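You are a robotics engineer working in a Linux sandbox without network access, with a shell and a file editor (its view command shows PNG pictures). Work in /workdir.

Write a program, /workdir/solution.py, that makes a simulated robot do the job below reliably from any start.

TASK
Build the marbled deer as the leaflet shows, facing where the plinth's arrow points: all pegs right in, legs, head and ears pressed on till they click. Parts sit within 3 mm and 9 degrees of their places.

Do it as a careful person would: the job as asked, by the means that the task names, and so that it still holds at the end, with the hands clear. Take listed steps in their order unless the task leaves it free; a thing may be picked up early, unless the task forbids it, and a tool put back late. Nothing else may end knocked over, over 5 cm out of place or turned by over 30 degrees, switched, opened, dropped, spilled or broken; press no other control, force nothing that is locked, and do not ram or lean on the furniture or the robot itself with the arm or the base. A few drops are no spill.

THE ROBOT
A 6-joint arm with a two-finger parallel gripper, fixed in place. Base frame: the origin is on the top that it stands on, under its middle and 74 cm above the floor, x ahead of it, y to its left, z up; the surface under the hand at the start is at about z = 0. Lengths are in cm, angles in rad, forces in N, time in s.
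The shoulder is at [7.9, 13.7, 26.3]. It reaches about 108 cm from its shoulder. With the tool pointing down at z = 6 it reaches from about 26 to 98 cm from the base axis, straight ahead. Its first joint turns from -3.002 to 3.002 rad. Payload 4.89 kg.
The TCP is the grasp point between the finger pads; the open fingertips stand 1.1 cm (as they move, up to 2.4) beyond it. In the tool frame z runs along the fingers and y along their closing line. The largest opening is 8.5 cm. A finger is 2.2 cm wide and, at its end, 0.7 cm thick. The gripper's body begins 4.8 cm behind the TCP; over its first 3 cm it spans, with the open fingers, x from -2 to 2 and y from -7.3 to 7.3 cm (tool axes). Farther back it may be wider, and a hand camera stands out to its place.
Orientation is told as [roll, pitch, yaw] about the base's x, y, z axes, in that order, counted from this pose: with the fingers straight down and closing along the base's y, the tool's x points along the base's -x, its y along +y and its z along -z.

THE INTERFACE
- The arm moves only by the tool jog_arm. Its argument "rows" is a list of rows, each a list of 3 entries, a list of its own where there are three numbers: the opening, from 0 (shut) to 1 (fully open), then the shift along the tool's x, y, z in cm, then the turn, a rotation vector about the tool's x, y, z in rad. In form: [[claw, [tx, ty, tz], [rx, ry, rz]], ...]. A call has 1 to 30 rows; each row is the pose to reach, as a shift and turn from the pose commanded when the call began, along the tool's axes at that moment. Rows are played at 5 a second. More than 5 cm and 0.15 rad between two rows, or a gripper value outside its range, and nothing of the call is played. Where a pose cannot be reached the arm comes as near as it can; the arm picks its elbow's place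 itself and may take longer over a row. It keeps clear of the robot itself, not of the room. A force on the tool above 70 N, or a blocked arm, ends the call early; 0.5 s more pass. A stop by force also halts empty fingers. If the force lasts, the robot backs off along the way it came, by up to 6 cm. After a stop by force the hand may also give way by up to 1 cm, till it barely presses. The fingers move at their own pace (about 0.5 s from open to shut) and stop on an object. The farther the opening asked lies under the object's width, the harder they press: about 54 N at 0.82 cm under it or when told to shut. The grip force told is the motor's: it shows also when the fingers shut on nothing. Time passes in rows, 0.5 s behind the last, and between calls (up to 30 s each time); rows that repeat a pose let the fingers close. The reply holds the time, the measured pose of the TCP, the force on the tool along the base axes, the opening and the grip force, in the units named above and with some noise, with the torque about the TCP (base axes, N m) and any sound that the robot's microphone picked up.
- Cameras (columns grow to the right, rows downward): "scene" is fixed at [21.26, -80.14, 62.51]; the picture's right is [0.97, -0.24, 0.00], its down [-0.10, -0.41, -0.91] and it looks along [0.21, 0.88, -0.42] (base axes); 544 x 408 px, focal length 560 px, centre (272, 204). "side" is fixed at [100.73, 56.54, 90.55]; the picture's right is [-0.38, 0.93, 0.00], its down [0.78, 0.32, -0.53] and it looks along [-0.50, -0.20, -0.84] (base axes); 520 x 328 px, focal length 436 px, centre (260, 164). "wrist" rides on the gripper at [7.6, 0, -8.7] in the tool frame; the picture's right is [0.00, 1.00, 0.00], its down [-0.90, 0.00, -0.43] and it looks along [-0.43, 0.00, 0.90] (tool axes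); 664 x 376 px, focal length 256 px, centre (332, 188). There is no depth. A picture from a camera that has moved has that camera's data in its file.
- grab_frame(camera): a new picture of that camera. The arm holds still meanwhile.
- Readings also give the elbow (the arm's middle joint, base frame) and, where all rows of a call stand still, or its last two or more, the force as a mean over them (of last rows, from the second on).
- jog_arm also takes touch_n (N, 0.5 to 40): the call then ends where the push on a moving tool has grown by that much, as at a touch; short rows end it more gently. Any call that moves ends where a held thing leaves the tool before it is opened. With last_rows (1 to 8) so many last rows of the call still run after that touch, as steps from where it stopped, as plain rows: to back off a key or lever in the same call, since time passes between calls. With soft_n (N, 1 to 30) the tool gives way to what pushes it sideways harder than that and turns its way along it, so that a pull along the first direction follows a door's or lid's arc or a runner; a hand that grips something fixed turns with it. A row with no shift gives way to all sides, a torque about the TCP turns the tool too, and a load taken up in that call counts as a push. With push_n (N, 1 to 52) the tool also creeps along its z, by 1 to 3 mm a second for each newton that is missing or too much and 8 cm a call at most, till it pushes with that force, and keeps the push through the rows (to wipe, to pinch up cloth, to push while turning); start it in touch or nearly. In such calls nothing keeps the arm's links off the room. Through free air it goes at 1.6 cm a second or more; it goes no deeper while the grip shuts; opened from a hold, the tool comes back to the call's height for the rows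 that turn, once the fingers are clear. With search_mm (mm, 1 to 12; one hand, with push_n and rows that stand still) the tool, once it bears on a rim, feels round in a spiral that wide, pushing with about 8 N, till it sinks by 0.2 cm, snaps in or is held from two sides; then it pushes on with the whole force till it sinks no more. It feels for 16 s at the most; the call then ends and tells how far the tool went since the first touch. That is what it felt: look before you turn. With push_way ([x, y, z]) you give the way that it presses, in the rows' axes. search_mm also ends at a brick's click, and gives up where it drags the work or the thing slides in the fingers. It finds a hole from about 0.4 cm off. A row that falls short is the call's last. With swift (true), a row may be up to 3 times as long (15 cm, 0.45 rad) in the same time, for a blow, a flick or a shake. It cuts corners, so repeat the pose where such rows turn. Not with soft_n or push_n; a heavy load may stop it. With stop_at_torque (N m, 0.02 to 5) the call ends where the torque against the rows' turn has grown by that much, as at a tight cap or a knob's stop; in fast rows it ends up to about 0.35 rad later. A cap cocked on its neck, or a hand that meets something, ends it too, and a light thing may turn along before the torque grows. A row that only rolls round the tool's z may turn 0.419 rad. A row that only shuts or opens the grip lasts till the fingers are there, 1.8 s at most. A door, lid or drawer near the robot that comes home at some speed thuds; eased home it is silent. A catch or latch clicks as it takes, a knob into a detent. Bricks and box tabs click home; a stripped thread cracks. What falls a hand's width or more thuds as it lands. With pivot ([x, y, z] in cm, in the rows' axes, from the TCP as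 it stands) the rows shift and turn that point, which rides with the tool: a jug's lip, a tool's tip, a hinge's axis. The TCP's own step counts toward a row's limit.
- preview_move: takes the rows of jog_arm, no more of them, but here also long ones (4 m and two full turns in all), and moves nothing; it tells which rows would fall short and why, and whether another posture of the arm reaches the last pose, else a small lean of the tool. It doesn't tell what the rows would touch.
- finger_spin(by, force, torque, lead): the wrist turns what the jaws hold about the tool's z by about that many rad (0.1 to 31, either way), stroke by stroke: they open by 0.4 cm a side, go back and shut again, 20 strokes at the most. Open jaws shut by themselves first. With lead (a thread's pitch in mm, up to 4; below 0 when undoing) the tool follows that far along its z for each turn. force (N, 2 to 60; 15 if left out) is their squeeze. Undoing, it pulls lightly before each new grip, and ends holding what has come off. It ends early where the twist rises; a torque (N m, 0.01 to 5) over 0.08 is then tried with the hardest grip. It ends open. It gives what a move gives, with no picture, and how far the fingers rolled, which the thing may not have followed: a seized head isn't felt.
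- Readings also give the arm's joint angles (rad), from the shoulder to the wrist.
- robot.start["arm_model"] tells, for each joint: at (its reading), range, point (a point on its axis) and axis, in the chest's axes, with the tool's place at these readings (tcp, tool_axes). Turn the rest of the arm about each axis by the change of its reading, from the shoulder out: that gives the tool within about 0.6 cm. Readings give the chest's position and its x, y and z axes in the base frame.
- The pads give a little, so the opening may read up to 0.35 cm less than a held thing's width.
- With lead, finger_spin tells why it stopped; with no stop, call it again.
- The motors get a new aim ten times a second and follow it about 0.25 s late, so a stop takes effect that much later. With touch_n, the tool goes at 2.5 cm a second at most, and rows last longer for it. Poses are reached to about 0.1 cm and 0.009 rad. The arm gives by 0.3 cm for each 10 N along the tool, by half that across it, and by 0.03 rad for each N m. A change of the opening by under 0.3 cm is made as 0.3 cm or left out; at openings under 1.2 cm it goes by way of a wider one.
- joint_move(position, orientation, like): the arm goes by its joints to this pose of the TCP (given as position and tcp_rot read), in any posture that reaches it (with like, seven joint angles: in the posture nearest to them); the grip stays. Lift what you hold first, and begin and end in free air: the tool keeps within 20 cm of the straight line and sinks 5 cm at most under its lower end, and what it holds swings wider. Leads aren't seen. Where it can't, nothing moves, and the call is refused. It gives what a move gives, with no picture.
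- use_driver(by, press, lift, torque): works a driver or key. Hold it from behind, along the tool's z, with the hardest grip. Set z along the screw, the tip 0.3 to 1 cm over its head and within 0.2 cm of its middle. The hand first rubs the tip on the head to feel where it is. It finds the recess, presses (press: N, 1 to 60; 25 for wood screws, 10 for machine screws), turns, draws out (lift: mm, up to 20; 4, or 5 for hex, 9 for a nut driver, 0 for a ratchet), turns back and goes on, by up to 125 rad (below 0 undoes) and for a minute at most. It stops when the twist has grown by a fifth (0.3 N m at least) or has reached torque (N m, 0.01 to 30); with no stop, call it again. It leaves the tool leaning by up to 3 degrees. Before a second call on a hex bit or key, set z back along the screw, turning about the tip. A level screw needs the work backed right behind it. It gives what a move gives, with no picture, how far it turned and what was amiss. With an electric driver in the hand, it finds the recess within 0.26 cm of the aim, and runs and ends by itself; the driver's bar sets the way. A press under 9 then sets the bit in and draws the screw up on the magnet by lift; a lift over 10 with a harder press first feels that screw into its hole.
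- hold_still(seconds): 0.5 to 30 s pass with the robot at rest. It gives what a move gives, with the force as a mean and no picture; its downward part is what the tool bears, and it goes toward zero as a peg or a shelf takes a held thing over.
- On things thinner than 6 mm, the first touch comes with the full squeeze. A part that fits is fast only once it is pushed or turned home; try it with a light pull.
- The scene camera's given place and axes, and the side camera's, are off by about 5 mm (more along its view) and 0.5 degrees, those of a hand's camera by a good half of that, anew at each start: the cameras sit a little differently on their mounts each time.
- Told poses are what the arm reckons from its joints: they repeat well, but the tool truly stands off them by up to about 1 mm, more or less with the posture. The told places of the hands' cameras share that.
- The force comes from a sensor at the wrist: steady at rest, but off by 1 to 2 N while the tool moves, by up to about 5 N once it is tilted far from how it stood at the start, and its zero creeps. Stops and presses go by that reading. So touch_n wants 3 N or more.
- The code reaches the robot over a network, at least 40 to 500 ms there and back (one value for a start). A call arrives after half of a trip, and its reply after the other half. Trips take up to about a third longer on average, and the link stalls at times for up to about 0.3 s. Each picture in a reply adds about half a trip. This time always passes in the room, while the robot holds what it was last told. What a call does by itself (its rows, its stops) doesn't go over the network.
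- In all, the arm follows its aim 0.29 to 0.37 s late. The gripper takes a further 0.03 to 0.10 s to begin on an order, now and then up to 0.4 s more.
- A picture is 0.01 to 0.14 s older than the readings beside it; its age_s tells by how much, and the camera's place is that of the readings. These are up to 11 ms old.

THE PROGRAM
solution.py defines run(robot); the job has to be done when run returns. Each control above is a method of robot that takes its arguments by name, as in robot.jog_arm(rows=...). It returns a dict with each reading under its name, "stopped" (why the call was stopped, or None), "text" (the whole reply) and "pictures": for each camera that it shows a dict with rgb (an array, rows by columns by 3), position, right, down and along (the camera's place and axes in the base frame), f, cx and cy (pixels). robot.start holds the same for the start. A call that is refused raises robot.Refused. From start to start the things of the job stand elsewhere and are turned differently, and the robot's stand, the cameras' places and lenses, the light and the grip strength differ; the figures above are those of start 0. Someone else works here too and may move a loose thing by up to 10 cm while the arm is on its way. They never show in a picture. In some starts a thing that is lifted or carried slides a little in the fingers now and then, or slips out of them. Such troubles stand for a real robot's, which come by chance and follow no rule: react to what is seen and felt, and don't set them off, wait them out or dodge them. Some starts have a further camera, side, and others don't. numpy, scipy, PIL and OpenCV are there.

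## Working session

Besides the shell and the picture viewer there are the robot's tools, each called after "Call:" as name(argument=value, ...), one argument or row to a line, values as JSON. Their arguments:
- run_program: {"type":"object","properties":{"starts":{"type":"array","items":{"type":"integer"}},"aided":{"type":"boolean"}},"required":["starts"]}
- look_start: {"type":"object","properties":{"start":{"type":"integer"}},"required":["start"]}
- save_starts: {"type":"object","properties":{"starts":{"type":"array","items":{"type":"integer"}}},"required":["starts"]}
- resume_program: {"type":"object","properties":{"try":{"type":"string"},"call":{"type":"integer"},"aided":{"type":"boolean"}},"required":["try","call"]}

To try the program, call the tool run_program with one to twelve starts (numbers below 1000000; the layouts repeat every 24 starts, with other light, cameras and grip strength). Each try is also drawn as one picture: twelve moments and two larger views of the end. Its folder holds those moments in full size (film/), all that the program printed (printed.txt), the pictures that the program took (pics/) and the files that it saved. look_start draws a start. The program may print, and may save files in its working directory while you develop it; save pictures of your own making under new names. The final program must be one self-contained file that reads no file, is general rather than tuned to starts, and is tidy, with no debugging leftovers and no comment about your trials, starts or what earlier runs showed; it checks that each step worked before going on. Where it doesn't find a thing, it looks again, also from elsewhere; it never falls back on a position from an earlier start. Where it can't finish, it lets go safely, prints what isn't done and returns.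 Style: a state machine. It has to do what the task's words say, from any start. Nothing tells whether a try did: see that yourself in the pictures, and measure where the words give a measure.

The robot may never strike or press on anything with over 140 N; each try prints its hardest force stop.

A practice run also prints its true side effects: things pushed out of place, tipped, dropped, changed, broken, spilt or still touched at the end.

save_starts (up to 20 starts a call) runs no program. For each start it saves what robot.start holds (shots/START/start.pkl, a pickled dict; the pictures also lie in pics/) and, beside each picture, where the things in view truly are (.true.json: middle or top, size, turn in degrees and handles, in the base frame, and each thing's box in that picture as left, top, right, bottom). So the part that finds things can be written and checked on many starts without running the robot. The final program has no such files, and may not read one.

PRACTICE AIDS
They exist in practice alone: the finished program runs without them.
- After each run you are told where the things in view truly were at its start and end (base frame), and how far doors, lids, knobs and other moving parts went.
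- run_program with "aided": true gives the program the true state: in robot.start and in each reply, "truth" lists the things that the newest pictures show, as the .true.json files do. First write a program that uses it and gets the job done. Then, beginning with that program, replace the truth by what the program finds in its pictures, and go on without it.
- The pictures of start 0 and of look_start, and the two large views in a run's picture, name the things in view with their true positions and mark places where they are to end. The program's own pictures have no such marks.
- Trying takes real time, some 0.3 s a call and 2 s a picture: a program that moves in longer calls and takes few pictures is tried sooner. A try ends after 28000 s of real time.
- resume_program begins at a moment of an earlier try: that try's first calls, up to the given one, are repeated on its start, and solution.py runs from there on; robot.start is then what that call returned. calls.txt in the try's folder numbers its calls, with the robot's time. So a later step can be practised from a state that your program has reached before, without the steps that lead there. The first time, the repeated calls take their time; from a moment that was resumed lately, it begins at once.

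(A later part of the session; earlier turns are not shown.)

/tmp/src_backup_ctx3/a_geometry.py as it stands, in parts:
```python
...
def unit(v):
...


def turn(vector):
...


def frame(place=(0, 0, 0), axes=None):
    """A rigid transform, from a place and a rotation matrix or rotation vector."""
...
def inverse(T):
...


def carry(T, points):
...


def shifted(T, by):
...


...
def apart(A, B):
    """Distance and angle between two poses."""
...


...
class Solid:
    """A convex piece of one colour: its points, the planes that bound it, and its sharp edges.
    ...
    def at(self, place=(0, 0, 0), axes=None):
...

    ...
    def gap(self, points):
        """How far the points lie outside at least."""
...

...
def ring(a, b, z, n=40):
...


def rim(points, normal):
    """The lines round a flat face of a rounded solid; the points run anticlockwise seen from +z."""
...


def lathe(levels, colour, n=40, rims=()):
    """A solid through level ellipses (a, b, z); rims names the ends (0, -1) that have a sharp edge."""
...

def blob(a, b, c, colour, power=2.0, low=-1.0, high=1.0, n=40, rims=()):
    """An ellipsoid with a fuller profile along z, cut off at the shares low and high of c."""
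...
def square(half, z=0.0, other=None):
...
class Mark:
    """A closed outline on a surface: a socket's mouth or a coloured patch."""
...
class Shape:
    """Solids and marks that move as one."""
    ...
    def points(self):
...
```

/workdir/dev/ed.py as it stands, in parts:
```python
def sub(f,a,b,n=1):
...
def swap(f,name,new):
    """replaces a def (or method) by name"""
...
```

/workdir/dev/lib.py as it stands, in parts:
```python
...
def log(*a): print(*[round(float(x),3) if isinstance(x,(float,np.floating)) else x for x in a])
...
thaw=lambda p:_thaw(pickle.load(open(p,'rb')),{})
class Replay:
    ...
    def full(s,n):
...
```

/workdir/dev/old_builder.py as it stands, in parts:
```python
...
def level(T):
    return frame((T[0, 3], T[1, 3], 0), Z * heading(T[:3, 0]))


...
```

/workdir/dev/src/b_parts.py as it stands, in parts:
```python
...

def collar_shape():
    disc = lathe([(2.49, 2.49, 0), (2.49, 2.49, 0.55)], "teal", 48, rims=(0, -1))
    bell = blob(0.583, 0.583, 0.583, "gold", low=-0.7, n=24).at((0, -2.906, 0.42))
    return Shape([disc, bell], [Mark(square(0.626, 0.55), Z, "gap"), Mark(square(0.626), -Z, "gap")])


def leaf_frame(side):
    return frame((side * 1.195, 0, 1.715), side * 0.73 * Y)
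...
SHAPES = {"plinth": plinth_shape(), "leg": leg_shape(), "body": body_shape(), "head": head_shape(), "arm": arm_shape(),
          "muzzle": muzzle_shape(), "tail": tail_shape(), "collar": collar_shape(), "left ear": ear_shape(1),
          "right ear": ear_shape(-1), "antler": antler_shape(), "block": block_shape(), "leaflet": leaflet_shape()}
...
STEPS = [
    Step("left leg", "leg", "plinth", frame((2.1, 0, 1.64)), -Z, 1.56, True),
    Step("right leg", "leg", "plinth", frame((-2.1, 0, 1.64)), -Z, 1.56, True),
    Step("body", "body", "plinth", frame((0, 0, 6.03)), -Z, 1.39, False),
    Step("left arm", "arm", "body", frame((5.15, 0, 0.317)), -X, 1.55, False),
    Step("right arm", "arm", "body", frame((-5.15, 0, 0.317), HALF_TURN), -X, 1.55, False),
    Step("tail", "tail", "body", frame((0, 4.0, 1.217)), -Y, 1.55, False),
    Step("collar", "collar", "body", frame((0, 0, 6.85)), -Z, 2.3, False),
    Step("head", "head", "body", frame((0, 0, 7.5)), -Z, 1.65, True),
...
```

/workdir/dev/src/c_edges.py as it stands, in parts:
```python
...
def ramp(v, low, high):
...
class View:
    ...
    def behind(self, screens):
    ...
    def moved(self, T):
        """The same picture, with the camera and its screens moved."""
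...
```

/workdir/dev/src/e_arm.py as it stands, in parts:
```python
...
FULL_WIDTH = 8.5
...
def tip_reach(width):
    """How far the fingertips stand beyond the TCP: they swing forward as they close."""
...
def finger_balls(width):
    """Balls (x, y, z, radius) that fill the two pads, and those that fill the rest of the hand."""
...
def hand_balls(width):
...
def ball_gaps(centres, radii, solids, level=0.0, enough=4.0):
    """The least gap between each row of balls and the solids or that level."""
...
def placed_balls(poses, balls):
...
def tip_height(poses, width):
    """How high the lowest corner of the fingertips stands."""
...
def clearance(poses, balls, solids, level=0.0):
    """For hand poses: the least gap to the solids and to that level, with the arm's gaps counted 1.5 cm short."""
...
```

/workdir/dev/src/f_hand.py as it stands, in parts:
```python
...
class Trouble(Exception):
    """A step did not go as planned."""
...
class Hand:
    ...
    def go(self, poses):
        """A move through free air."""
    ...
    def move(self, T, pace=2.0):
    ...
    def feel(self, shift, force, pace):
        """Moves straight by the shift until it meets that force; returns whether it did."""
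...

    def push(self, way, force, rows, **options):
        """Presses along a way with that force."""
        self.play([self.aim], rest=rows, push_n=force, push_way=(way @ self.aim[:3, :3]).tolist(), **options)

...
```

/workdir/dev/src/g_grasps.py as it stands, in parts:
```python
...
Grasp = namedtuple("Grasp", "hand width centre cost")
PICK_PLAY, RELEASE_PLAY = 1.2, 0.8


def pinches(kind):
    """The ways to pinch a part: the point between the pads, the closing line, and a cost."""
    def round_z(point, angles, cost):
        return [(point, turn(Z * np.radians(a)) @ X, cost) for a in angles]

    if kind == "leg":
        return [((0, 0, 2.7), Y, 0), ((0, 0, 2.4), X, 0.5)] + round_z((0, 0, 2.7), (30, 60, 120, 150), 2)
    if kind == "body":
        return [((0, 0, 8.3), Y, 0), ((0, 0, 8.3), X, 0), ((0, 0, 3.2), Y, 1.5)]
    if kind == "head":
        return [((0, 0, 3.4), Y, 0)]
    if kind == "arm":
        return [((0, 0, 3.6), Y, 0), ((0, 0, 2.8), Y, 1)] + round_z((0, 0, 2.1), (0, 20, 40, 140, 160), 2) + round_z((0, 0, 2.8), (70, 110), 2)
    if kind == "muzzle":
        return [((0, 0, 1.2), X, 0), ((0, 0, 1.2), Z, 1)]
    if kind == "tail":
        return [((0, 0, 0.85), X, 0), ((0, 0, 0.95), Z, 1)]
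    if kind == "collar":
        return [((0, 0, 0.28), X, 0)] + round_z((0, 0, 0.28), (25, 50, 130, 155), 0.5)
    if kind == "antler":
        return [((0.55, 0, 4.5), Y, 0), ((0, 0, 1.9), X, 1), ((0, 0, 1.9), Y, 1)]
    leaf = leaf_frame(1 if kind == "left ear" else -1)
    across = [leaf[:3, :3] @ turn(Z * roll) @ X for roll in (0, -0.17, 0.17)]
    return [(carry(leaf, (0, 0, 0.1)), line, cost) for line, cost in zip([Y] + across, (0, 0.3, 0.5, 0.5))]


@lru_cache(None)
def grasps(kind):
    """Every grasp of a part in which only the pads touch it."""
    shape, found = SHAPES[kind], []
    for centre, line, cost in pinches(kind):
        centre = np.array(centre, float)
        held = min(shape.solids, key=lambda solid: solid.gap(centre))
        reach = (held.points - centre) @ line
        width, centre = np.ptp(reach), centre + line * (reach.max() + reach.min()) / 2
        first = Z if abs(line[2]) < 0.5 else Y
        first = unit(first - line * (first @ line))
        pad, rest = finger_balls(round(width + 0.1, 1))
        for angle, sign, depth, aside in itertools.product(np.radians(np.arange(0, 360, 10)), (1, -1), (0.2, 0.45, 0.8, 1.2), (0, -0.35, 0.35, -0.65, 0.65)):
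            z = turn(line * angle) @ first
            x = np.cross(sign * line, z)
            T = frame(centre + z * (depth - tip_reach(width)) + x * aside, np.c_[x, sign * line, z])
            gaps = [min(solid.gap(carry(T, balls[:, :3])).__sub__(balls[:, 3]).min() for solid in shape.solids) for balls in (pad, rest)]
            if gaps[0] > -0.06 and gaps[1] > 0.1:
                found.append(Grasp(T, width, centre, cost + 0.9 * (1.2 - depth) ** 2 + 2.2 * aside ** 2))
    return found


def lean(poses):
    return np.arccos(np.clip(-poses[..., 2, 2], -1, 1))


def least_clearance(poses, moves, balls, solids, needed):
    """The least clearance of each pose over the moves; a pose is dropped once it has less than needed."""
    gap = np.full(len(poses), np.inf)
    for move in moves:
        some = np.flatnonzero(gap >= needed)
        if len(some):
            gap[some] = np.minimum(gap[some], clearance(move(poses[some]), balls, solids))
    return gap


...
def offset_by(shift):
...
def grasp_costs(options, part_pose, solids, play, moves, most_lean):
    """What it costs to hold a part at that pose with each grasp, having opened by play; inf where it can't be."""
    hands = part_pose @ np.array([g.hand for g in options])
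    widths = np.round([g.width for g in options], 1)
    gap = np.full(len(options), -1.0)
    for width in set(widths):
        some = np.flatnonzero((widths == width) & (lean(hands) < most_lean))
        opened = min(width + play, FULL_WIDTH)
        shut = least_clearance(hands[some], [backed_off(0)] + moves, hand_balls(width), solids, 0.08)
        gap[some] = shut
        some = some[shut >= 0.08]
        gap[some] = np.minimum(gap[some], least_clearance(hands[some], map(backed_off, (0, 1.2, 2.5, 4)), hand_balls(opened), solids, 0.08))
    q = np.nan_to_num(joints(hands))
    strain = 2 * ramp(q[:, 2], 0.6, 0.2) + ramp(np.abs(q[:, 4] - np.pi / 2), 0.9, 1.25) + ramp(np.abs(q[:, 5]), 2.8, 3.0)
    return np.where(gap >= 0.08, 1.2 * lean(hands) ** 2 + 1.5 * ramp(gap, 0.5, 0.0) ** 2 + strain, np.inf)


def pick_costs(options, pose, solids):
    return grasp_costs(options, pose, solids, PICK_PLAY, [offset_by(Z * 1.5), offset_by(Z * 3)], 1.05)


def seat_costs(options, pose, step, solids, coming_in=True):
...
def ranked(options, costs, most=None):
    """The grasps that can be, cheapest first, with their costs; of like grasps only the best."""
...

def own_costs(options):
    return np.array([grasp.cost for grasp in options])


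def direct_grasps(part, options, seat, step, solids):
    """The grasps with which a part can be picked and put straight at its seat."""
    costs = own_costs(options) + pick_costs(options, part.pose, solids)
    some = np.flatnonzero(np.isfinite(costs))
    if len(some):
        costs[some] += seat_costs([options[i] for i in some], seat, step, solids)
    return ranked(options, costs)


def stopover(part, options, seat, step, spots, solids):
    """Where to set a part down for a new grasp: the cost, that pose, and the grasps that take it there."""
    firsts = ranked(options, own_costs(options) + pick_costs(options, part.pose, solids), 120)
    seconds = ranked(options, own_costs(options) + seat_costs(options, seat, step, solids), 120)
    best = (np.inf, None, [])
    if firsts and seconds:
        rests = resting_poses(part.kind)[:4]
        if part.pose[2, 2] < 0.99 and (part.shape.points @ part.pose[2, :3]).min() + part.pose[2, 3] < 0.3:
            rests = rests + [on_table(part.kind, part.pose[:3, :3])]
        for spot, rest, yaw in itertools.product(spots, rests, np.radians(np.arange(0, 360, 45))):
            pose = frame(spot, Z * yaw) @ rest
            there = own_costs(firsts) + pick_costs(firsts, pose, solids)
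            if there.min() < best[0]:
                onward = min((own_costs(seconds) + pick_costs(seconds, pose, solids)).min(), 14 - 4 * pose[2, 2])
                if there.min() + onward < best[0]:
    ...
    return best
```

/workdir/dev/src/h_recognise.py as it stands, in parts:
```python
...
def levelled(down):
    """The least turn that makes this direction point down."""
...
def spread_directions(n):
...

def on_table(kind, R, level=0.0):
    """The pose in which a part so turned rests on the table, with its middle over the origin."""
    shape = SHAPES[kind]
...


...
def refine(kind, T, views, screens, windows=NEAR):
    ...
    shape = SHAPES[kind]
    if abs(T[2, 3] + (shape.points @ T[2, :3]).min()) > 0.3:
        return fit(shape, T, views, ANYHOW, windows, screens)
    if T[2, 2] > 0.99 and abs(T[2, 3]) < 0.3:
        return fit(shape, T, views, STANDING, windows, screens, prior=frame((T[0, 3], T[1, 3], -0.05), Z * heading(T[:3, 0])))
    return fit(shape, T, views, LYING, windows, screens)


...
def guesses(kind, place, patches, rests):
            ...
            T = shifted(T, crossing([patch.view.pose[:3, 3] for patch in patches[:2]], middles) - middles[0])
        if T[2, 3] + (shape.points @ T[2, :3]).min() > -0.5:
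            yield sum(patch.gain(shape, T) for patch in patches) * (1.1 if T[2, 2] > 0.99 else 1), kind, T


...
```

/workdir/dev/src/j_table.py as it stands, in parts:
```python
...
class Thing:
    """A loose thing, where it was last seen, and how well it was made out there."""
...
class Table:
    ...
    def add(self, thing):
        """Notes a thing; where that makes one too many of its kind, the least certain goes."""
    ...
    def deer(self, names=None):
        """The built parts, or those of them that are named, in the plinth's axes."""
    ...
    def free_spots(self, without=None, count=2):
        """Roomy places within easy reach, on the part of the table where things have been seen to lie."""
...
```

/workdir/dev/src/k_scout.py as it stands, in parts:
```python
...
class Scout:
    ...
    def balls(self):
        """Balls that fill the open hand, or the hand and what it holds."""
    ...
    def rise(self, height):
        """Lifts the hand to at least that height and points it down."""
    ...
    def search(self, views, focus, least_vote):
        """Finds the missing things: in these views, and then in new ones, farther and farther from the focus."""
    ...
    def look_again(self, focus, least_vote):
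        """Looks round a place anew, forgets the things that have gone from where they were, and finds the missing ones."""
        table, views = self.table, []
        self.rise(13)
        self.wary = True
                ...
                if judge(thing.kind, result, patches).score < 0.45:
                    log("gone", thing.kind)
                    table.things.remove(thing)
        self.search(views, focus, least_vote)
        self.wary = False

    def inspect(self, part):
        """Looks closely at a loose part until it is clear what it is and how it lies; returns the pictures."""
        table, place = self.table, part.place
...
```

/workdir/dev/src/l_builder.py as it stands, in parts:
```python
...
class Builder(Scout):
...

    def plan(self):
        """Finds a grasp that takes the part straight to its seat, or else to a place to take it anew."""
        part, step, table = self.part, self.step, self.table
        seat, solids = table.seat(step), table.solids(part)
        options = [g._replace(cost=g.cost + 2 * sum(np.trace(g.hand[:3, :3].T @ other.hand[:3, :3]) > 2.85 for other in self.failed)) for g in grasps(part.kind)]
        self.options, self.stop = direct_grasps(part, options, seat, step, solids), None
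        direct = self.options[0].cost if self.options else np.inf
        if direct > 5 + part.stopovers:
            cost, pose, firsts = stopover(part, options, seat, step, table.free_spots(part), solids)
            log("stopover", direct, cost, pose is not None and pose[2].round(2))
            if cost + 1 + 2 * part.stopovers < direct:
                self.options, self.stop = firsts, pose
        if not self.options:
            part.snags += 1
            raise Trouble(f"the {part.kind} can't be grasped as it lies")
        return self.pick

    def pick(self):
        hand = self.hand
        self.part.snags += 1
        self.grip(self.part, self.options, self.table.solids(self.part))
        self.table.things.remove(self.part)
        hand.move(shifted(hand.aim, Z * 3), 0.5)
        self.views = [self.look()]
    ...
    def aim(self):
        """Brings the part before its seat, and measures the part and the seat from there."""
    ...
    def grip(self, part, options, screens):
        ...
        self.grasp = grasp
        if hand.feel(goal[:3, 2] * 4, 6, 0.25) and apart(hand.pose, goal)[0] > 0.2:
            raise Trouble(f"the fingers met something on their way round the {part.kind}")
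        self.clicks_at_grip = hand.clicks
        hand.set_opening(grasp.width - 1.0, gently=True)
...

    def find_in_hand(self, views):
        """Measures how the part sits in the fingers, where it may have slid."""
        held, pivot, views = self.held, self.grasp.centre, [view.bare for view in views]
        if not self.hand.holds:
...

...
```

View /tmp/a.png

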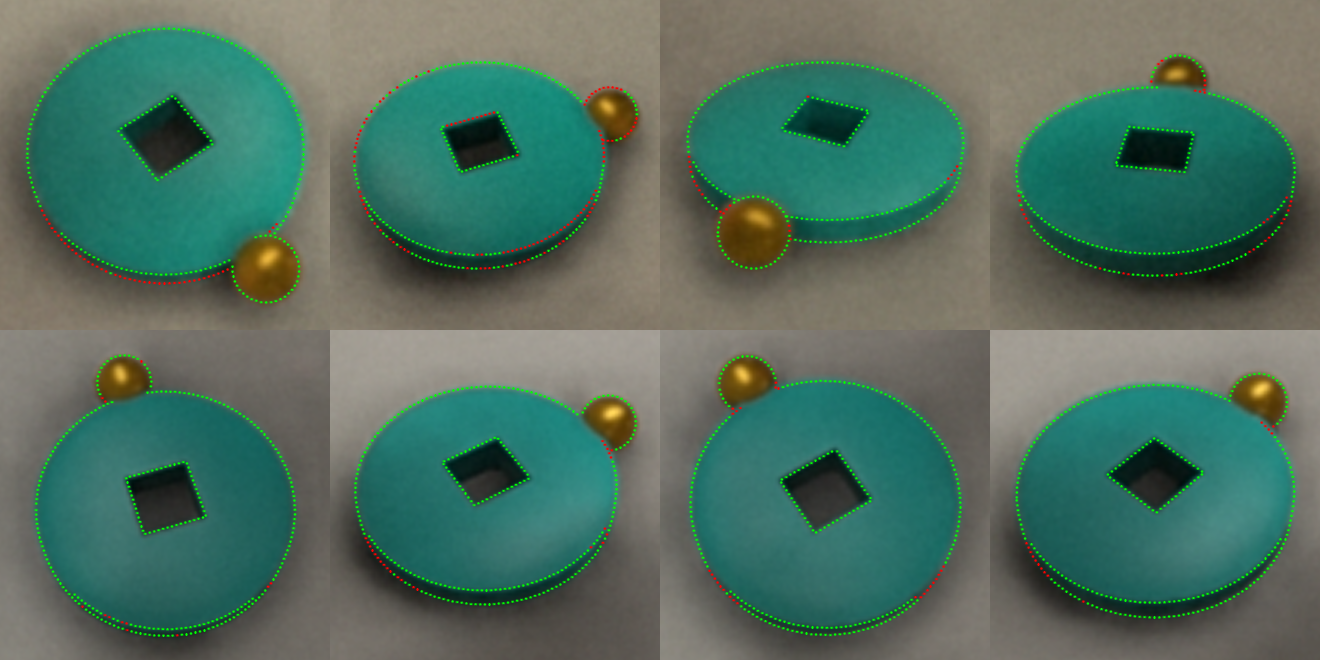

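```bash
cd /workdir/dev; python3 - <<'E'
from ed import *
swap('b','collar_shape','''
def collar_shape():
    lens = lathe([(radius, radius, z) for radius, z in ((2.1, 0), (2.49, 0.19), (2.49, 0.66), (1.8, 0.79), (0.8, 0.89))], "teal", 48)
    disc = Solid(lens.points, "teal", lines=rim(ring(2.49, 2.49, 0.66, 48), Z))
    bell = blob(0.568, 0.568, 0.568, "gold", low=-0.95, n=24).at((0, -2.906, 0.547))
    return Shape([disc, bell], [Mark(square(0.615, 0.89), Z, "gap"), Mark(square(0.615), -Z, "gap")])
''')
sub('b','frame((0, 0, 6.85)), -Z, 2.3, False','frame((0, 0, 6.65)), -Z, 2.5, False')
sub('g','[((0, 0, 0.28), X, 0)] + round_z((0, 0, 0.28), (25, 50, 130, 155), 0.5)','[((0, 0, 0.43), X, 0)] + round_z((0, 0, 0.43), (25, 50, 130, 155), 0.5)')
sub('g','for roll in (0, -0.17, 0.17)]','for roll in (0, -0.2, 0.2)]')
swap('g','grasps','''
def grasps(kind):
    """Every grasp of a part in which only the pads touch it, and do so well within their faces."""
    shape, found = SHAPES[kind], []
    for centre, line, cost in pinches(kind):
        centre = np.array(centre, float)
        held = min(shape.solids, key=lambda solid: solid.gap(centre))
        reach = (held.points - centre) @ line
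        width, centre = np.ptp(reach), centre + line * (reach.max() + reach.min()) / 2
        ends = [held.points[side * reach > (side * reach).max() - 0.003] for side in (-1, 1)]
        contacts = np.array([np.clip(centre, end.min(0), end.max(0)) for end in ends])
        first = Z if abs(line[2]) < 0.5 else Y
        first = unit(first - line * (first @ line))
        hands, costs = [], []
        for angle, sign in itertools.product(np.radians(np.arange(0, 360, 10)), (1, -1)):
            z = turn(line * angle) @ first
            x = np.cross(sign * line, z)
            for depth, aside in itertools.product((0.2, 0.32, 0.44, 0.56, 0.8, 1.2), (0, -0.4, 0.4, -0.75, 0.75)):
                tip = centre + z * depth + x * aside
                margin = min(((tip - contacts) @ z).min(), 1.1 - np.abs((tip - contacts) @ x).max())
                if margin > 0.12:
                    hands.append(frame(tip - z * tip_reach(width), np.c_[x, sign * line, z]))
                    costs.append(cost + 4 * ramp(margin, 0.4, 0.0) ** 2 + 0.8 * (1.2 - depth) ** 2 + 1.8 * aside ** 2)
        pad, rest = (ball_gaps(placed_balls(np.array(hands), balls), balls[:, 3], shape.solids, -np.inf, 0.2) for balls in finger_balls(round(width + 0.1, 1)))
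        found += [Grasp(hands[i], width, centre, costs[i]) for i in np.flatnonzero((pad > -0.06) & (rest > 0.1))]
    return found
''')
sub('g',"clearance(move(poses[some]), balls, solids))","clearance(move(poses[some]), balls, solids, -0.5))")
sub('g',"""        some = np.flatnonzero((widths == width) & (lean(hands) < most_lean))
""","""        some = np.flatnonzero((widths == width) & (lean(hands) < most_lean) & (tip_height(hands, width) > -0.02))
""")
swap('g','pick_costs','''
def pick_costs(options, pose, solids, kind):
    level = underside(kind, pose)
    pose = shifted(pose, -Z * level) if level < 0.25 else pose
    return grasp_costs(options, pose, solids, PICK_PLAY, [offset_by(Z * 1.5), offset_by(Z * 3)], 1.05)
''')
sub('g',"def pick_costs(options, pose, solids, kind):","def pick_costs(options, kind, pose, solids):")
sub('g',"pick_costs(options, part.pose, solids)","pick_costs(options, part.kind, part.pose, solids)",2)
sub('g',"pick_costs(firsts, pose, solids)","pick_costs(firsts, part.kind, pose, solids)")
sub('g',"pick_costs(seconds, pose, solids)","pick_costs(seconds, part.kind, pose, solids)")
sub('g',"(part.shape.points @ part.pose[2, :3]).min() + part.pose[2, 3] < 0.3","underside(part.kind, part.pose) < 0.25")
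sub('h','''def on_table(kind, R, level=0.0):''','''def underside(kind, T):
    """The height of a thing's lowest point."""
    return T[2, 3] + (SHAPES[kind].points @ T[2, :3]).min()


def on_table(kind, R, level=0.0):''')
sub('h',"if abs(T[2, 3] + (shape.points @ T[2, :3]).min()) > 0.3:","if abs(underside(kind, T)) > 0.3:")
sub('h',"if T[2, 3] + (shape.points @ T[2, :3]).min() > -0.5:","if underside(kind, T) > -0.5:")
sub('h',"frame((T[0, 3], T[1, 3], -0.05)","frame((T[0, 3], T[1, 3], 0)")
sub('l','''        if hand.feel(goal[:3, 2] * 4, 6, 0.25) and apart(hand.pose, goal)[0] > 0.2:
            raise Trouble(f"the fingers met something on their way round the {part.kind}")
''','''        low = tip_height(goal, grasp.width) < 0.25
        goal = shifted(goal, Z * (0.25 - tip_height(goal, grasp.width)) * low)
        if hand.feel((goal - hand.aim)[:3, 3], 6, 0.25) and apart(hand.pose, goal)[0] > 0.2:
            raise Trouble(f"the fingers met something on their way round the {part.kind}")
        if low:
            hand.touch_down(grasp.width)
''')
sub('f','''    def push(self, way''','''    def touch_down(self, width):
        """Lowers the open fingers to the table, and lifts them by as much as they swing forward in closing to that width."""
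        self.feel(-Z * (tip_height(self.pose, self.width) + 0.2), 3, 0.06)
        log("touched down", tip_height(self.pose, self.width))
        swing = tip_height(self.pose, self.width) - tip_height(self.pose, width)
        self.move(shifted(self.aim, Z * (self.pose[2, 3] - self.aim[2, 3] + max(swing, 0) + 0.02)))

    def push(self, way''')
sub('l',"held, pivot, views = self.held, self.grasp.centre, [view.bare for view in views]",
 "held, pivot = self.held, self.grasp.centre\n        deer = self.table.deer([name for name in self.table.built if name != self.step.name]).moved(self.table.plinth)\n        views = [view.bare.behind(deer.moved(inverse(view.holder)).solids) for view in views]")
sub('k','''                    log("gone", thing.kind)
                    table.things.remove(thing)
        self.search(views, focus, least_vote)
''','''                    log("gone", thing.kind)
                    table.things.remove(thing)
                    gone.append(Thing(thing.kind, thing.pose, 0.0))
        self.search(views, focus, least_vote)
        for thing in gone:
            table.add(thing)
''')
sub('k',"table, views = self.table, []\n        self.rise(13)","table, views, gone = self.table, [], []\n        self.rise(13)")
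E
cat > t.py <<'E'
from lib import *
for run,label,name in [('018_start49','k0435','left ear'),('018_start49','k0435','right ear'),('018_start51','k0465','left ear'),('018_start51','k0559','right ear'),('018_start51','k0359','collar')]:
    b=thaw(glob.glob(f'/workdir/runs/{run}/{label}*')[0]); tb=b.table; step=[s for s in STEPS if s.name==name][0]
    part=[p for p in tb.things if p.kind==step.kind][0]; t=time.time(); o=grasps(part.kind); t1=time.time()
    seat,solids=tb.seat(step),tb.solids(part)
    pk=ranked(o,own_costs(o)+pick_costs(o,part.kind,part.pose,solids)); se=ranked(o,own_costs(o)+seat_costs(o,seat,step,solids)); d=direct_grasps(part,o,seat,step,solids); t2=time.time()
    so=stopover(part,o,seat,step,tb.free_spots(part),solids)
    print(run,name,len(o),part.place,underside(part.kind,part.pose).round(2),'pick',len(pk),pk and round(pk[0].cost,1),'seat',len(se),se and round(se[0].cost,1),'direct',len(d),d and round(d[0].cost,1),'stop',round(so[0],1),np.round([t1-t,t2-t1,time.time()-t2],1))
    for g in d[:1]+so[2][:1]: H=part.pose@g.hand; print('   lean',lean(H).round(2),'tip',tip_height(H,g.width).round(2),'centre in hand',carry(inverse(g.hand),g.centre)-Z*tip_reach(g.width),'line',H[2,1].round(2))
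E
python3 t.py
```

```text
018_start49 left ear 7314 [-4.767 95.097  0.547] -0.11 pick 2 2.4 seat 76 0.0 direct 2 5.3 stop 16.1 [0.5 2.2 2.3]
   lean 0.39 tip -0.12 centre in hand [ 0.4   0.   -0.44] line 0.02
   lean 0.39 tip -0.12 centre in hand [ 0.4   0.   -0.44] line 0.02
018_start49 right ear 7314 [11.794 67.415  0.477] -0.2 pick 15 0.8 seat 125 0.0 direct 3 4.5 stop 14.5 [0.5 3.1 3.2]
   lean 0.59 tip -0.17 centre in hand [-0.75  0.   -0.56] line -0.0
   lean 0.11 tip -0.18 centre in hand [ 0.   -0.   -0.56] line 0.0
018_start51 left ear 7314 [-0.45  88.002  0.349] -0.33 pick 7 1.1 seat 119 0.0 direct 0 [] stop 14.6 [0.  2.7 2.8]
   lean 0.11 tip -0.25 centre in hand [ 0.   -0.   -0.44] line -0.05Traceback (most recent call last):
  File "/workdir/dev/t.py", line 3, in <module>
    b=thaw(glob.glob(f'/workdir/runs/{run}/{label}*')[0]); tb=b.table; step=[s for s in STEPS if s.name==name][0]
           ~~~~~~~~~~~~~~~~~~~~~~~~~~~~~~~~~~~~~~~~~~^^^
IndexError: list index out of range
```

```bash
cd /workdir/dev; sed -i 's/k0559/k0538/' t.py; python3 t.py | tail -6; cd ..; python3 dev/sheet.py 018_start51 483 545; sed -n 164,181p runs/018_start51/log.txt | cut -c1-150
```

```text
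018_start51 left ear 7314 [-0.45  88.002  0.349] -0.33 pick 7 1.1 seat 119 0.0 direct 0 [] stop 14.6 [0.  2.6 2.8]
   lean 0.11 tip -0.25 centre in hand [ 0.   -0.   -0.44] line -0.05
018_start51 right ear 7314 [ 5.747 74.518  0.456] -0.24 pick 0 [] seat 109 0.0 direct 0 [] stop inf [0.  2.4 2.4]
018_start51 collar 8864 [ 7.54  42.265  0.563] 0.0 pick 63 0.5 seat 148 0.8 direct 63 0.8 stop 1.3 [0.4 2.7 3.1]
   lean 0.0 tip -0.01 centre in hand [-0.    0.   -0.44] line -0.0
   lean 0.0 tip -0.01 centre in hand [-0.    0.   -0.44] line -0.0
15
[483] before grip 0.972 102.0 [-0.013 -0.005  0.011]
[488] gripped -0.086
[490] in hand 0.934 [0.058 0.026 0.041 0.006 0.015 0.011]
[493] in hand 0.927 [ 0.02   0.01  -0.014 -0.    -0.002 -0.004]
[503] inspect left ear 0.879 [-0.2   0.98  0.08  0.5 ] [('right ear', 0.54, -0.2)]
[505] grasp 4.9 width 2.086 line [-0.7 -0.2  0.7] along [-0.2 -0.9 -0.5] lean 0.592
[506] before grip 0.979 79.0 [-0.055 -0.012  0.015]
[511] gripped -0.086
[513] in hand 0.965 [-0.048  0.012 -0.005 -0.004 -0.009  0.025]
[521] in hand 0.908 [0.    0.01  0.01  0.001 0.    0.011]
[521] deer 0.885 629.0 [0.024 0.005 0.047 0.004 0.005 0.001]
[524] in hand 0.752 [-0.141  0.006  0.231 -0.017 -0.018  0.012]
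[524] deer 0.877 798.0 [0.025 0.013 0.035 0.005 0.005 0.002]
[528] touch 4 0.949 [ 0.147  0.81  -0.46 ]
[531] touch 6 -0.141 [0.077 0.805 3.079]
[532]    !  ['heard: snap']
[532] push 20 -0.331
[538] CHECK left ear 0.883 153.0 [ 0.131 -0.06  -0.032  0.026  0.003  0.014] deer 0.818
```

View /tmp/sheet.png

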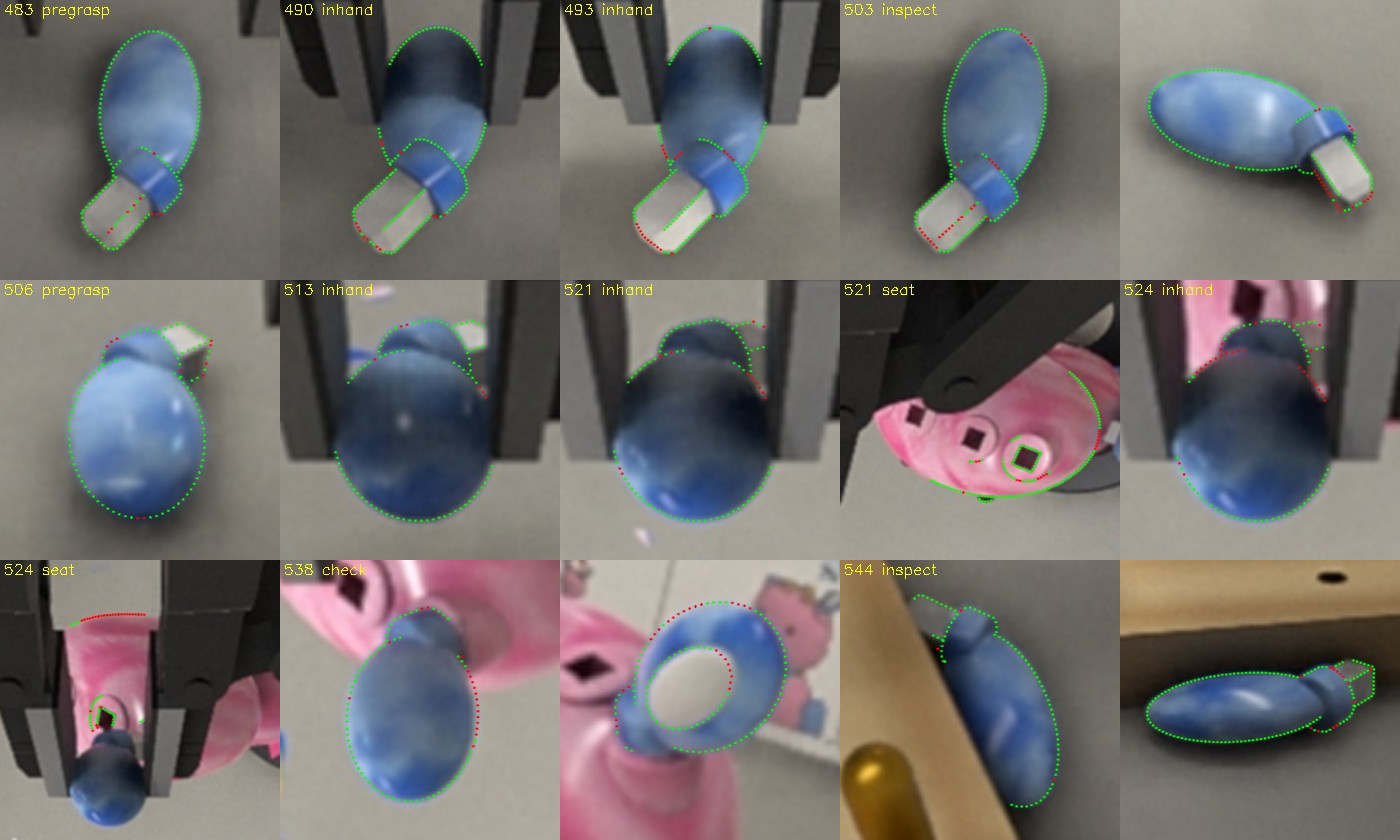

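```bash
cd /workdir/dev; python3 - <<'E'
from ed import *
swap('h','resting_poses','''
def settling(kind):
    """For each of DOWNS as the way down in a part's axes: which of them points down once it has toppled to rest."""
    shape = SHAPES[kind]
    bulk = [np.prod(np.ptp(solid.points, axis=0)) for solid in shape.solids]
    height = ((shape.points - np.average([solid.middle for solid in shape.solids], 0, bulk)) @ DOWNS.T).max(0)
    ends = np.where(BETWEEN < 0.16, height, np.inf).argmin(1)
    for _ in range(6):
        ends = ends[ends]
    found = [] if "ear" in kind or kind == "antler" else [0]
    for end in sorted(set(ends), key=lambda end: height[end]):
        found += [end] * all(BETWEEN[end, other] > 0.4 for other in found)
    return found, BETWEEN[np.ix_(ends, found)].argmin(1)


@lru_cache(None)
def resting_poses(kind):
    """The poses in which a part can lie or stand on the table, upright first if it can stand."""
    return [on_table(kind, levelled(down)) for down in DOWNS[[0] if kind in ("plinth", "block") else settling(kind)[0]]]
''')
sub('h','''def settling(kind):
    """For each of DOWNS as the way down in a part's axes: which of them points down once it has toppled to rest."""''','''def settling(kind):
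    """Which of DOWNS, in a part's axes, point down when it is at rest; and into which of those rests it topples from each."""''')
sub('h','''def underside(kind, T):''','''DOWNS = np.r_[[-Z], spread_directions(1500)]
BETWEEN = np.arccos(np.clip(DOWNS @ DOWNS.T, -1, 1))


def underside(kind, T):''')
swap('g','pinches','''
def pinches(kind):
    """The ways to pinch a part: a point in the pinched solid (None for the whole part), the closing line, and a cost."""
    def fan(point, axis, angles, cost):
        return [(point, turn(axis * np.radians(a)) @ (Y if axis is X else X), cost) for a in angles]

    if kind == "leg":
        return [((0, 0, 2.7), Y, 0), ((0, 0, 2.4), X, 0.5), (None, Z, SPARE)] + fan((0, 0, 2.7), Z, (30, 60, 120, 150), 2)
    if kind == "body":
        return fan((0, 0, 8.3), Z, (0, 90), 0) + [((0, 0, 3.2), Y, 1.5)] + fan((0, 0, 3.2), X, (-25, 25), SPARE)
    if kind == "head":
        return [((0, 0, 3.4), Y, 0), (None, Z, SPARE)] + fan((0, 0, 3.2), X, (20, 45, 60, 75, 105, 120, 135, 160), SPARE)
    if kind == "arm":
        return ([((0, 0, 3.6), Y, 0), ((0, 0, 2.8), Y, 1), (None, Z, SPARE)] + fan((0, 0, 2.8), Z, (70, 110), 2)
                + fan((0, 0, 2.1), Z, (0, 20, 40, 140, 160), SPARE) + fan((-2.0, 0, 3.97), X, (0, 90), SPARE))
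    if kind in ("muzzle", "tail"):
        middle, on_peg = ((0, 0, 1.2), (0, 2.0, 1.17)) if kind == "muzzle" else ((0, 0, 0.9), (0, -2.1, 0.97))
        return [(middle, X, 0), (middle, Z, 1), (None, Y, SPARE)] + fan(middle, Y, (25, 50, 130, 155), SPARE) + fan(on_peg, Y, (0, 90), SPARE)
    if kind == "collar":
        return [((0, 0, 0.43), X, 0), (None, Y, SPARE)] + fan((0, 0, 0.43), Z, (25, 50, 130, 155), 0.5) + [((x, 1.2, 0.43), Z, SPARE) for x in (-1.3, 1.3)]
    if kind == "antler":
        return ([((0.55, 0, 4.5), Y, 0), ((1.0, 0, 5.15), turn(Y * 0.43) @ X, 2)] + fan((0, 0, 1.9), Z, (0, 90), 1) + fan((0, 0, 1.9), Z, (25, 155), 2)
                + fan(None, Y, (0, 105), SPARE) + fan((0, 0, -0.6), Z, (0, 90), SPARE))
    side = 1 if kind == "left ear" else -1
    middle, leaf = carry(leaf_frame(side), (0, 0, 0.1)), leaf_frame(side)[:3, :3]
    return ([(middle, Y, 0), (None, unit([side * 0.57, 0, 1]), SPARE)] + fan((0, 0, -0.6), Z, (0, 90), SPARE)
            + [(middle, leaf @ turn(Z * roll) @ X, 0.3 + abs(roll)) for roll in (0, -0.2, 0.2)]
            + [(middle, leaf @ turn(Y * yaw) @ X, SPARE) for yaw in (-0.25, 0.25)] + [(middle, leaf @ turn(Z * roll) @ X, SPARE) for roll in (-0.5, 0.5, -1.2, 1.2)])
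''')
sub('g',"PICK_PLAY, RELEASE_PLAY = 1.2, 0.8\n","PICK_PLAY, RELEASE_PLAY = 1.2, 0.8\nMOST_LEAN = 1.05\nSPARE = 4.0\n")
sub('g','''        centre = np.array(centre, float)
        held = min(shape.solids, key=lambda solid: solid.gap(centre))
        reach = (held.points - centre) @ line
        width, centre = np.ptp(reach), centre + line * (reach.max() + reach.min()) / 2
        ends = [held.points[side * reach > (side * reach).max() - 0.003] for side in (-1, 1)]
        contacts = np.array([np.clip(centre, end.min(0), end.max(0)) for end in ends])
''','''        points = shape.points if centre is None else min(shape.solids, key=lambda solid: solid.gap(np.array(centre))).points
        ends = [points[side * points @ line > (side * points @ line).max() - 0.003] for side in (-1, 1)]
        contacts = np.array([end.mean(0) if centre is None else np.clip(centre, end.min(0), end.max(0)) for end in ends])
        width, centre = np.ptp(points @ line), contacts.mean(0)
        cost += 20 * max(0.99 - unit(contacts[1] - contacts[0]) @ line, 0)
''')
sub('g',"[offset_by(Z * 1.5), offset_by(Z * 3)], 1.05)","[offset_by(Z * 1.5), offset_by(Z * 3)], MOST_LEAN)")
sub('g','''        pad, rest = (ball_gaps(placed_balls(np.array(hands), balls)''','''        pad, rest = (ball_gaps(placed_balls(np.reshape(hands, (-1, 4, 4)), balls)''')
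E
cat > t.py <<'E'
from lib import *
for kind in SHAPES:
    if kind in('plinth','block','leaflet'): continue
    found,basin=settling(kind)
    margin=np.where(basin[:,None]!=basin,BETWEEN,9).min(1)
    print(kind,[(DOWNS[f].round(1).tolist(),round(float((basin==i).mean()),2),round(float(margin[f]),2)) for i,f in enumerate(found)])
    t=time.time()
    try: o=grasps(kind)
    except Exception as e: print('ERR',e); continue
    from collections import OrderedDict
    d=OrderedDict()
    for g in o: d.setdefault((round(float(g.width),2),tuple(g.centre.round(1).tolist())),[]).append(g.cost)
    print('   ',len(o),round(time.time()-t,1),[(k[0],len(v),round(float(min(v)),1)) for k,v in d.items()],len(pinches(kind)))
E
python3 t.py
```

```text
leg [([-0.0, -0.0, -1.0], 0.14, 0.69), ([-1.0, -0.2, -0.0], 0.34, 0.88), ([1.0, -0.1, 0.0], 0.38, 0.9), ([-0.3, 1.0, -0.0], 0.07, 0.09), ([-0.0, -0.9, 0.3], 0.07, 0.29)]
    7468 0.8 [(4.03, 860, 0.0), (3.61, 2160, 0.5), (5.76, 800, 4.1), (3.71, 1908, 2.0), (3.93, 1740, 2.0)] 7
body [([-0.0, -0.0, -1.0], 0.11, 0.59), ([-0.0, 1.0, 0.0], 0.45, 1.04), ([-0.0, -1.0, 0.0], 0.44, 1.02)]
    3920 0.4 [(1.21, 1968, 0.0), (5.62, 1936, 1.5), (6.66, 16, 7.2)] 5
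head [([-0.0, -0.0, -1.0], 0.09, 0.47), ([-0.0, -1.0, 0.0], 0.4, 1.01), ([-0.0, 1.0, 0.0], 0.4, 0.94), ([-0.0, -0.4, 0.9], 0.07, 0.15), ([-0.0, 0.4, 0.9], 0.03, 0.19)]
    11800 1.0 [(5.79, 2160, 0.0), (6.77, 2160, 4.0), (6.38, 344, 4.7), (7.08, 848, 4.0), (7.25, 4320, 4.0), (7.11, 560, 4.1), (7.11, 560, 4.1), (7.08, 848, 4.0)] 10
arm [([-0.0, -0.0, -1.0], 0.02, 0.24), ([1.0, 0.0, -0.0], 0.33, 1.07), ([-0.3, 1.0, -0.0], 0.27, 0.52), ([-0.3, -0.9, -0.0], 0.19, 0.4), ([0.1, -1.0, -0.0], 0.08, 0.09), ([0.4, 0.9, 0.0], 0.05, 0.09), ([-0.8, -0.5, -0.4], 0.02, 0.09), ([-0.9, -0.1, -0.5], 0.05, 0.19)]
    15738 1.5 [(2.59, 4320, 0.0), (5.25, 2160, 4.0), (2.55, 3988, 2.0), (2.3, 610, 4.1), (2.33, 1460, 4.1), (2.42, 1764, 4.0), (0.91, 1436, 4.1)] 12
muzzle [([-0.0, -0.0, -1.0], 0.22, 0.59), ([-0.0, 0.1, 1.0], 0.33, 1.03), ([-0.0, -1.0, -0.3], 0.26, 0.59), ([0.4, -0.8, 0.4], 0.02, 0.09), ([-0.9, 0.5, 0.0], 0.09, 0.4), ([0.9, 0.5, -0.0], 0.08, 0.37), ([0.8, 0.5, -0.4], 0.01, 0.09), ([-0.0, 1.0, 0.0], 0.0, 0.09)]
    14014 0.9 [(3.59, 2160, 0.0), (2.52, 2160, 1.0), (4.01, 1900, 4.0), (3.67, 4320, 4.0), (3.44, 2040, 4.4), (0.91, 1434, 4.1)] 9
tail [([-0.0, -0.0, -1.0], 0.2, 0.71), ([-0.0, -0.2, 1.0], 0.28, 0.75), ([0.7, -0.2, 0.7], 0.05, 0.09), ([-0.8, -0.2, 0.6], 0.03, 0.09), ([1.0, -0.2, 0.2], 0.2, 0.2), ([-1.0, -0.2, 0.1], 0.23, 0.37), ([-0.0, -1.0, 0.0], 0.01, 0.09)]
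    16474 0.9 [(2.21, 2160, 0.0), (1.94, 2160, 1.0), (4.0, 2100, 4.0), (2.34, 3960, 4.0), (2.4, 2160, 4.0), (2.4, 2160, 4.0), (0.91, 1774, 4.0)] 9
collar [([-0.0, -0.0, -1.0], 0.48, 1.45), ([0.1, 0.1, 1.0], 0.48, 1.45), ([0.8, -0.6, 0.0], 0.02, 0.09), ([-0.8, -0.6, 0.1], 0.02, 0.09), ([0.1, 1.0, -0.0], 0.0, 0.09)]
    12972 0.7 [(4.98, 8864, 0.0), (5.96, 2160, 4.0), (0.89, 974, 7.6), (0.89, 974, 7.6)] 8
left ear [([-0.0, -1.0, 0.0], 0.57, 1.59), ([-0.0, 1.0, 0.0], 0.41, 1.17), ([0.8, 0.2, -0.6], 0.02, 0.09)]
    15322 1.6 [(1.22, 2160, 0.0), (5.15, 1436, 4.0), (0.71, 1148, 4.3), (2.11, 1914, 0.3), (2.08, 3516, 0.5), (2.27, 932, 6.4), (1.94, 2240, 4.8), (1.37, 1976, 6.5)] 13
right ear [([0.1, -1.0, 0.1], 0.45, 1.3), ([-0.0, 1.0, 0.0], 0.48, 1.39), ([-0.8, -0.2, -0.6], 0.07, 0.18)]
    15322 1.4 [(1.22, 2160, 0.0), (5.15, 1436, 4.0), (0.71, 1148, 4.3), (2.11, 1914, 0.3), (2.08, 3516, 0.5), (2.27, 932, 6.4), (1.94, 2240, 4.8), (1.37, 1976, 6.5)] 13
antler [([-0.0, 1.0, 0.0], 0.39, 1.0), ([-0.2, -1.0, 0.0], 0.33, 0.4), ([-0.6, -0.8, 0.0], 0.08, 0.09), ([-0.9, 0.5, 0.0], 0.09, 0.09), ([-0.9, -0.4, 0.0], 0.08, 0.09), ([0.9, -0.1, -0.4], 0.04, 0.13)]
ERR zero-size array to reduction operation minimum which has no identity
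```

```bash
cd /workdir/dev; python3 - <<'E'
from ed import *
sub('g','''        pad, rest = (ball_gaps(placed_balls(np.reshape(hands, (-1, 4, 4)), balls), balls[:, 3], shape.solids, -np.inf, 0.2) for balls in finger_balls(round(width + 0.1, 1)))
        found += [Grasp(hands[i], width, centre, costs[i]) for i in np.flatnonzero((pad > -0.06) & (rest > 0.1))]
''','''        if hands:
            pad, rest = (ball_gaps(placed_balls(np.array(hands), balls), balls[:, 3], shape.solids, -np.inf, 0.2) for balls in finger_balls(round(width + 0.1, 1)))
            found += [Grasp(hands[i], width, centre, costs[i]) for i in np.flatnonzero((pad > -0.06) & (rest > 0.1))]
''')
s=open('src/g_grasps.py').read()
s=s[:s.index('def direct_grasps')]+'''def overhang(options, kind, downs):
    """For each grasp and each way down in the part's axes: the hand's lean, and how far it reaches below the part."""
    hands, widths = np.array([g.hand for g in options]), np.array([g.width for g in options])
    lowest = np.zeros((len(options), len(downs)))
    for width in set(widths):
        shut, opened = hand_balls(width), hand_balls(min(width + PICK_PLAY, FULL_WIDTH))
        balls = np.r_[shut[shut[:, 3] < 0.1], opened[opened[:, 3] > 0.4] + [0, 0, 0, 0.1]]
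        lowest[widths == width] = [(carry(hand, balls[:, :3]) @ downs.T + balls[:, 3:]).max(0) for hand in hands[widths == width]]
    return np.arccos(np.clip(hands[:, :3, 2] @ downs.T, -1, 1)), lowest - (SHAPES[kind].points @ downs.T).max(0)


def releases(options, kind):
    """For each grasp and each rest: what it costs to let the part go so that it comes to that rest, and the way down in which to."""
    rests, ends = settling(kind)
    leans, below = overhang(options, kind, DOWNS)
    safety = np.where(ends[:, None] != ends, BETWEEN, np.pi).min(1)
    costs = 1.2 * leans ** 2 + 2.5 * BETWEEN[np.arange(len(ends)), np.take(rests, ends)] + 6 * ramp(safety, 0.4, 0.1) + 4 * np.maximum(below, 0)
    costs[(leans > MOST_LEAN - 0.01) | (below > 0.8)] = np.inf
    costs = np.stack([np.where(ends == rest, costs, np.inf) for rest in range(len(rests))], 1)
    return costs.min(2), costs.argmin(2)


def onward_costs(options, kind, to_seat):
    """For each rest: the cost of getting the part from there to its seat, and the grasps that do it in one go."""
    leans, below = overhang(options, kind, DOWNS[settling(kind)[0]])
    picks = np.where((leans < MOST_LEAN) & (below < 0.02), own_costs(options)[:, None] + 1.2 * leans ** 2, np.inf).T
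    costs, hops = (picks + to_seat).min(1), np.full((len(picks), len(picks)), np.inf)
    for rest, pick in enumerate(picks):
        firsts = ranked(options, pick, 150)
        if firsts:
            hops[rest] = 3 + (own_costs(firsts)[:, None] + releases(firsts, kind)[0]).min(0)
    for _ in range(3):
        costs = np.minimum(costs, (hops + costs).min(1))
    return costs, [ranked(options, np.where(np.isfinite(pick), pick + to_seat, np.inf), 25) for pick in picks]


def stopover(part, options, to_pick, to_seat, spots, solids):
    """Where to set a part down for a new grasp: the cost, that pose, and the grasps that take it there."""
    kind, best = part.kind, (np.inf, None, [])
    firsts = ranked(options, own_costs(options) + to_pick, 200)
    if not firsts:
        return best
    onward, seconds = onward_costs(options, kind, to_seat)
    costs, downs = releases(firsts, kind)
    totals = own_costs(firsts)[:, None] + costs + onward
    for rest in np.argsort(totals.min(0))[:3]:
        for first in np.argsort(totals[:, rest])[:12:4]:
            if totals[first, rest] >= best[0]:
                continue
            down = DOWNS[downs[first, rest]]
            release = on_table(kind, levelled(down), max(overhang([firsts[first]], kind, down[None])[1].max(), 0))
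            rested = on_table(kind, levelled(release[:3, :3] @ DOWNS[settling(kind)[0][rest]]) @ release[:3, :3])
            for spot, yaw in itertools.product(spots, np.radians(np.arange(0, 360, 45))):
                place = frame(spot, Z * yaw)
                there = own_costs(firsts) + pick_costs(firsts, place @ release, solids)
                total = totals[first, rest] + there[first] - firsts[first].cost
                if total < best[0]:
                    total += min(pick_costs(seconds[rest], place @ rested, solids).min(), 4) if seconds[rest] else 0
                    best = min(best, (total, place @ release, ranked(firsts, there)), key=lambda plan: plan[0])
    return best
'''
open('src/g_grasps.py','w').write(s)
swap('g','pick_costs','''
def pick_costs(options, pose, solids):
    return grasp_costs(options, pose, solids, PICK_PLAY, [offset_by(Z * 1.5), offset_by(Z * 3)], MOST_LEAN)
''')
swap('l','plan','''
    def plan(self):
        """Finds a grasp that takes the part straight to its seat, or else to a place to take it anew."""
        part, step, table = self.part, self.step, self.table
        solids, level = table.solids(part), underside(part.kind, part.pose)
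        for spare in (False, True):
            options = [grasp._replace(cost=grasp.cost + 2 * sum(alike(grasp, other) for other in self.failed))
                       for grasp in grasps(part.kind) if spare or grasp.cost < SPARE]
            to_pick = pick_costs(options, shifted(part.pose, -Z * level * (level < 0.25)), solids)
            to_seat = seat_costs(options, table.seat(step), step, solids)
            self.options, self.stop = ranked(options, own_costs(options) + to_pick + to_seat), None
            direct = self.options[0].cost if self.options else np.inf
            if direct < 5 + part.stopovers:
                return self.pick
        cost, pose, firsts = stopover(part, options, to_pick, to_seat, table.free_spots(part), solids)
        log("stopover", direct, cost, pose is not None and pose[2].round(2))
        if cost + 2 * part.stopovers < direct:
            self.options, self.stop = firsts, pose
        if not self.options:
            part.snags += 1
            raise Trouble(f"the {part.kind} can't be grasped as it lies")
        return self.pick
''')
sub('g','''def own_costs(options):''','''def alike(one, other):
    return (one.hand[:3, :3] * other.hand[:3, :3]).sum() > 2.85


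def own_costs(options):''')
E
cat > t.py <<'E'
from lib import *
def show(b,name,pose=None):
    tb=b.table; step=[s for s in STEPS if s.name==name][0]; b.step=step; b.failed=[]
    part=b.part=[p for p in tb.things if p.kind==step.kind][0]; t=time.time()
    if pose is not None: part.pose=pose
    try: b.plan()
    except Trouble as e: print(name,part.pose[2,:3].round(1),e); return
    g=b.options[0]; H=part.pose@g.hand
    print(name,part.pose[2,:3].round(1),'direct' if b.stop is None else f'stop up={b.stop[2,:3].round(1)}','cost',round(g.cost,1),'w',round(g.width,2),'lean',lean(H).round(2),'tip',tip_height(H,g.width).round(2),'c',(carry(inverse(g.hand),g.centre)-Z*tip_reach(g.width)).round(2),'t',round(time.time()-t,1))
if __name__=='__main__':
  for run,label,name in [('018_start49','k0435','left ear'),('018_start49','k0435','right ear'),('018_start51','k0465','left ear'),('018_start51','k0538','right ear'),('018_start51','k0359','collar')]:
    show(thaw(glob.glob(f'/workdir/runs/{run}/{label}*')[0]),name)
E
python3 t.py
```

```text
stopover 5.457 6.807 [0.06 0.99 0.1  0.64]
left ear [-0.2  1.   0.1] direct cost 5.5 w 2.08 lean 0.39 tip -0.12 c [ 0.4   0.   -0.44] t 8.4
right ear [0.2 1.  0.1] direct cost 4.3 w 2.08 lean 0.59 tip -0.15 c [-0.4   0.   -0.32] t 4.4
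stopover inf 5.316 [-0.13  0.99 -0.11  1.13]
left ear [-0.2  1.   0.1] stop up=[-0.1  1.  -0.1] cost 1.1 w 2.08 lean 0.11 tip -0.24 c [ 0.   -0.   -0.44] t 9.2
stopover inf inf False
right ear [ 0.  1. -0.] the right ear can't be grasped as it lies
collar [0. 0. 1.] direct cost 0.8 w 4.98 lean 0.0 tip -0.01 c [ 0.    0.   -0.44] t 3.6
```

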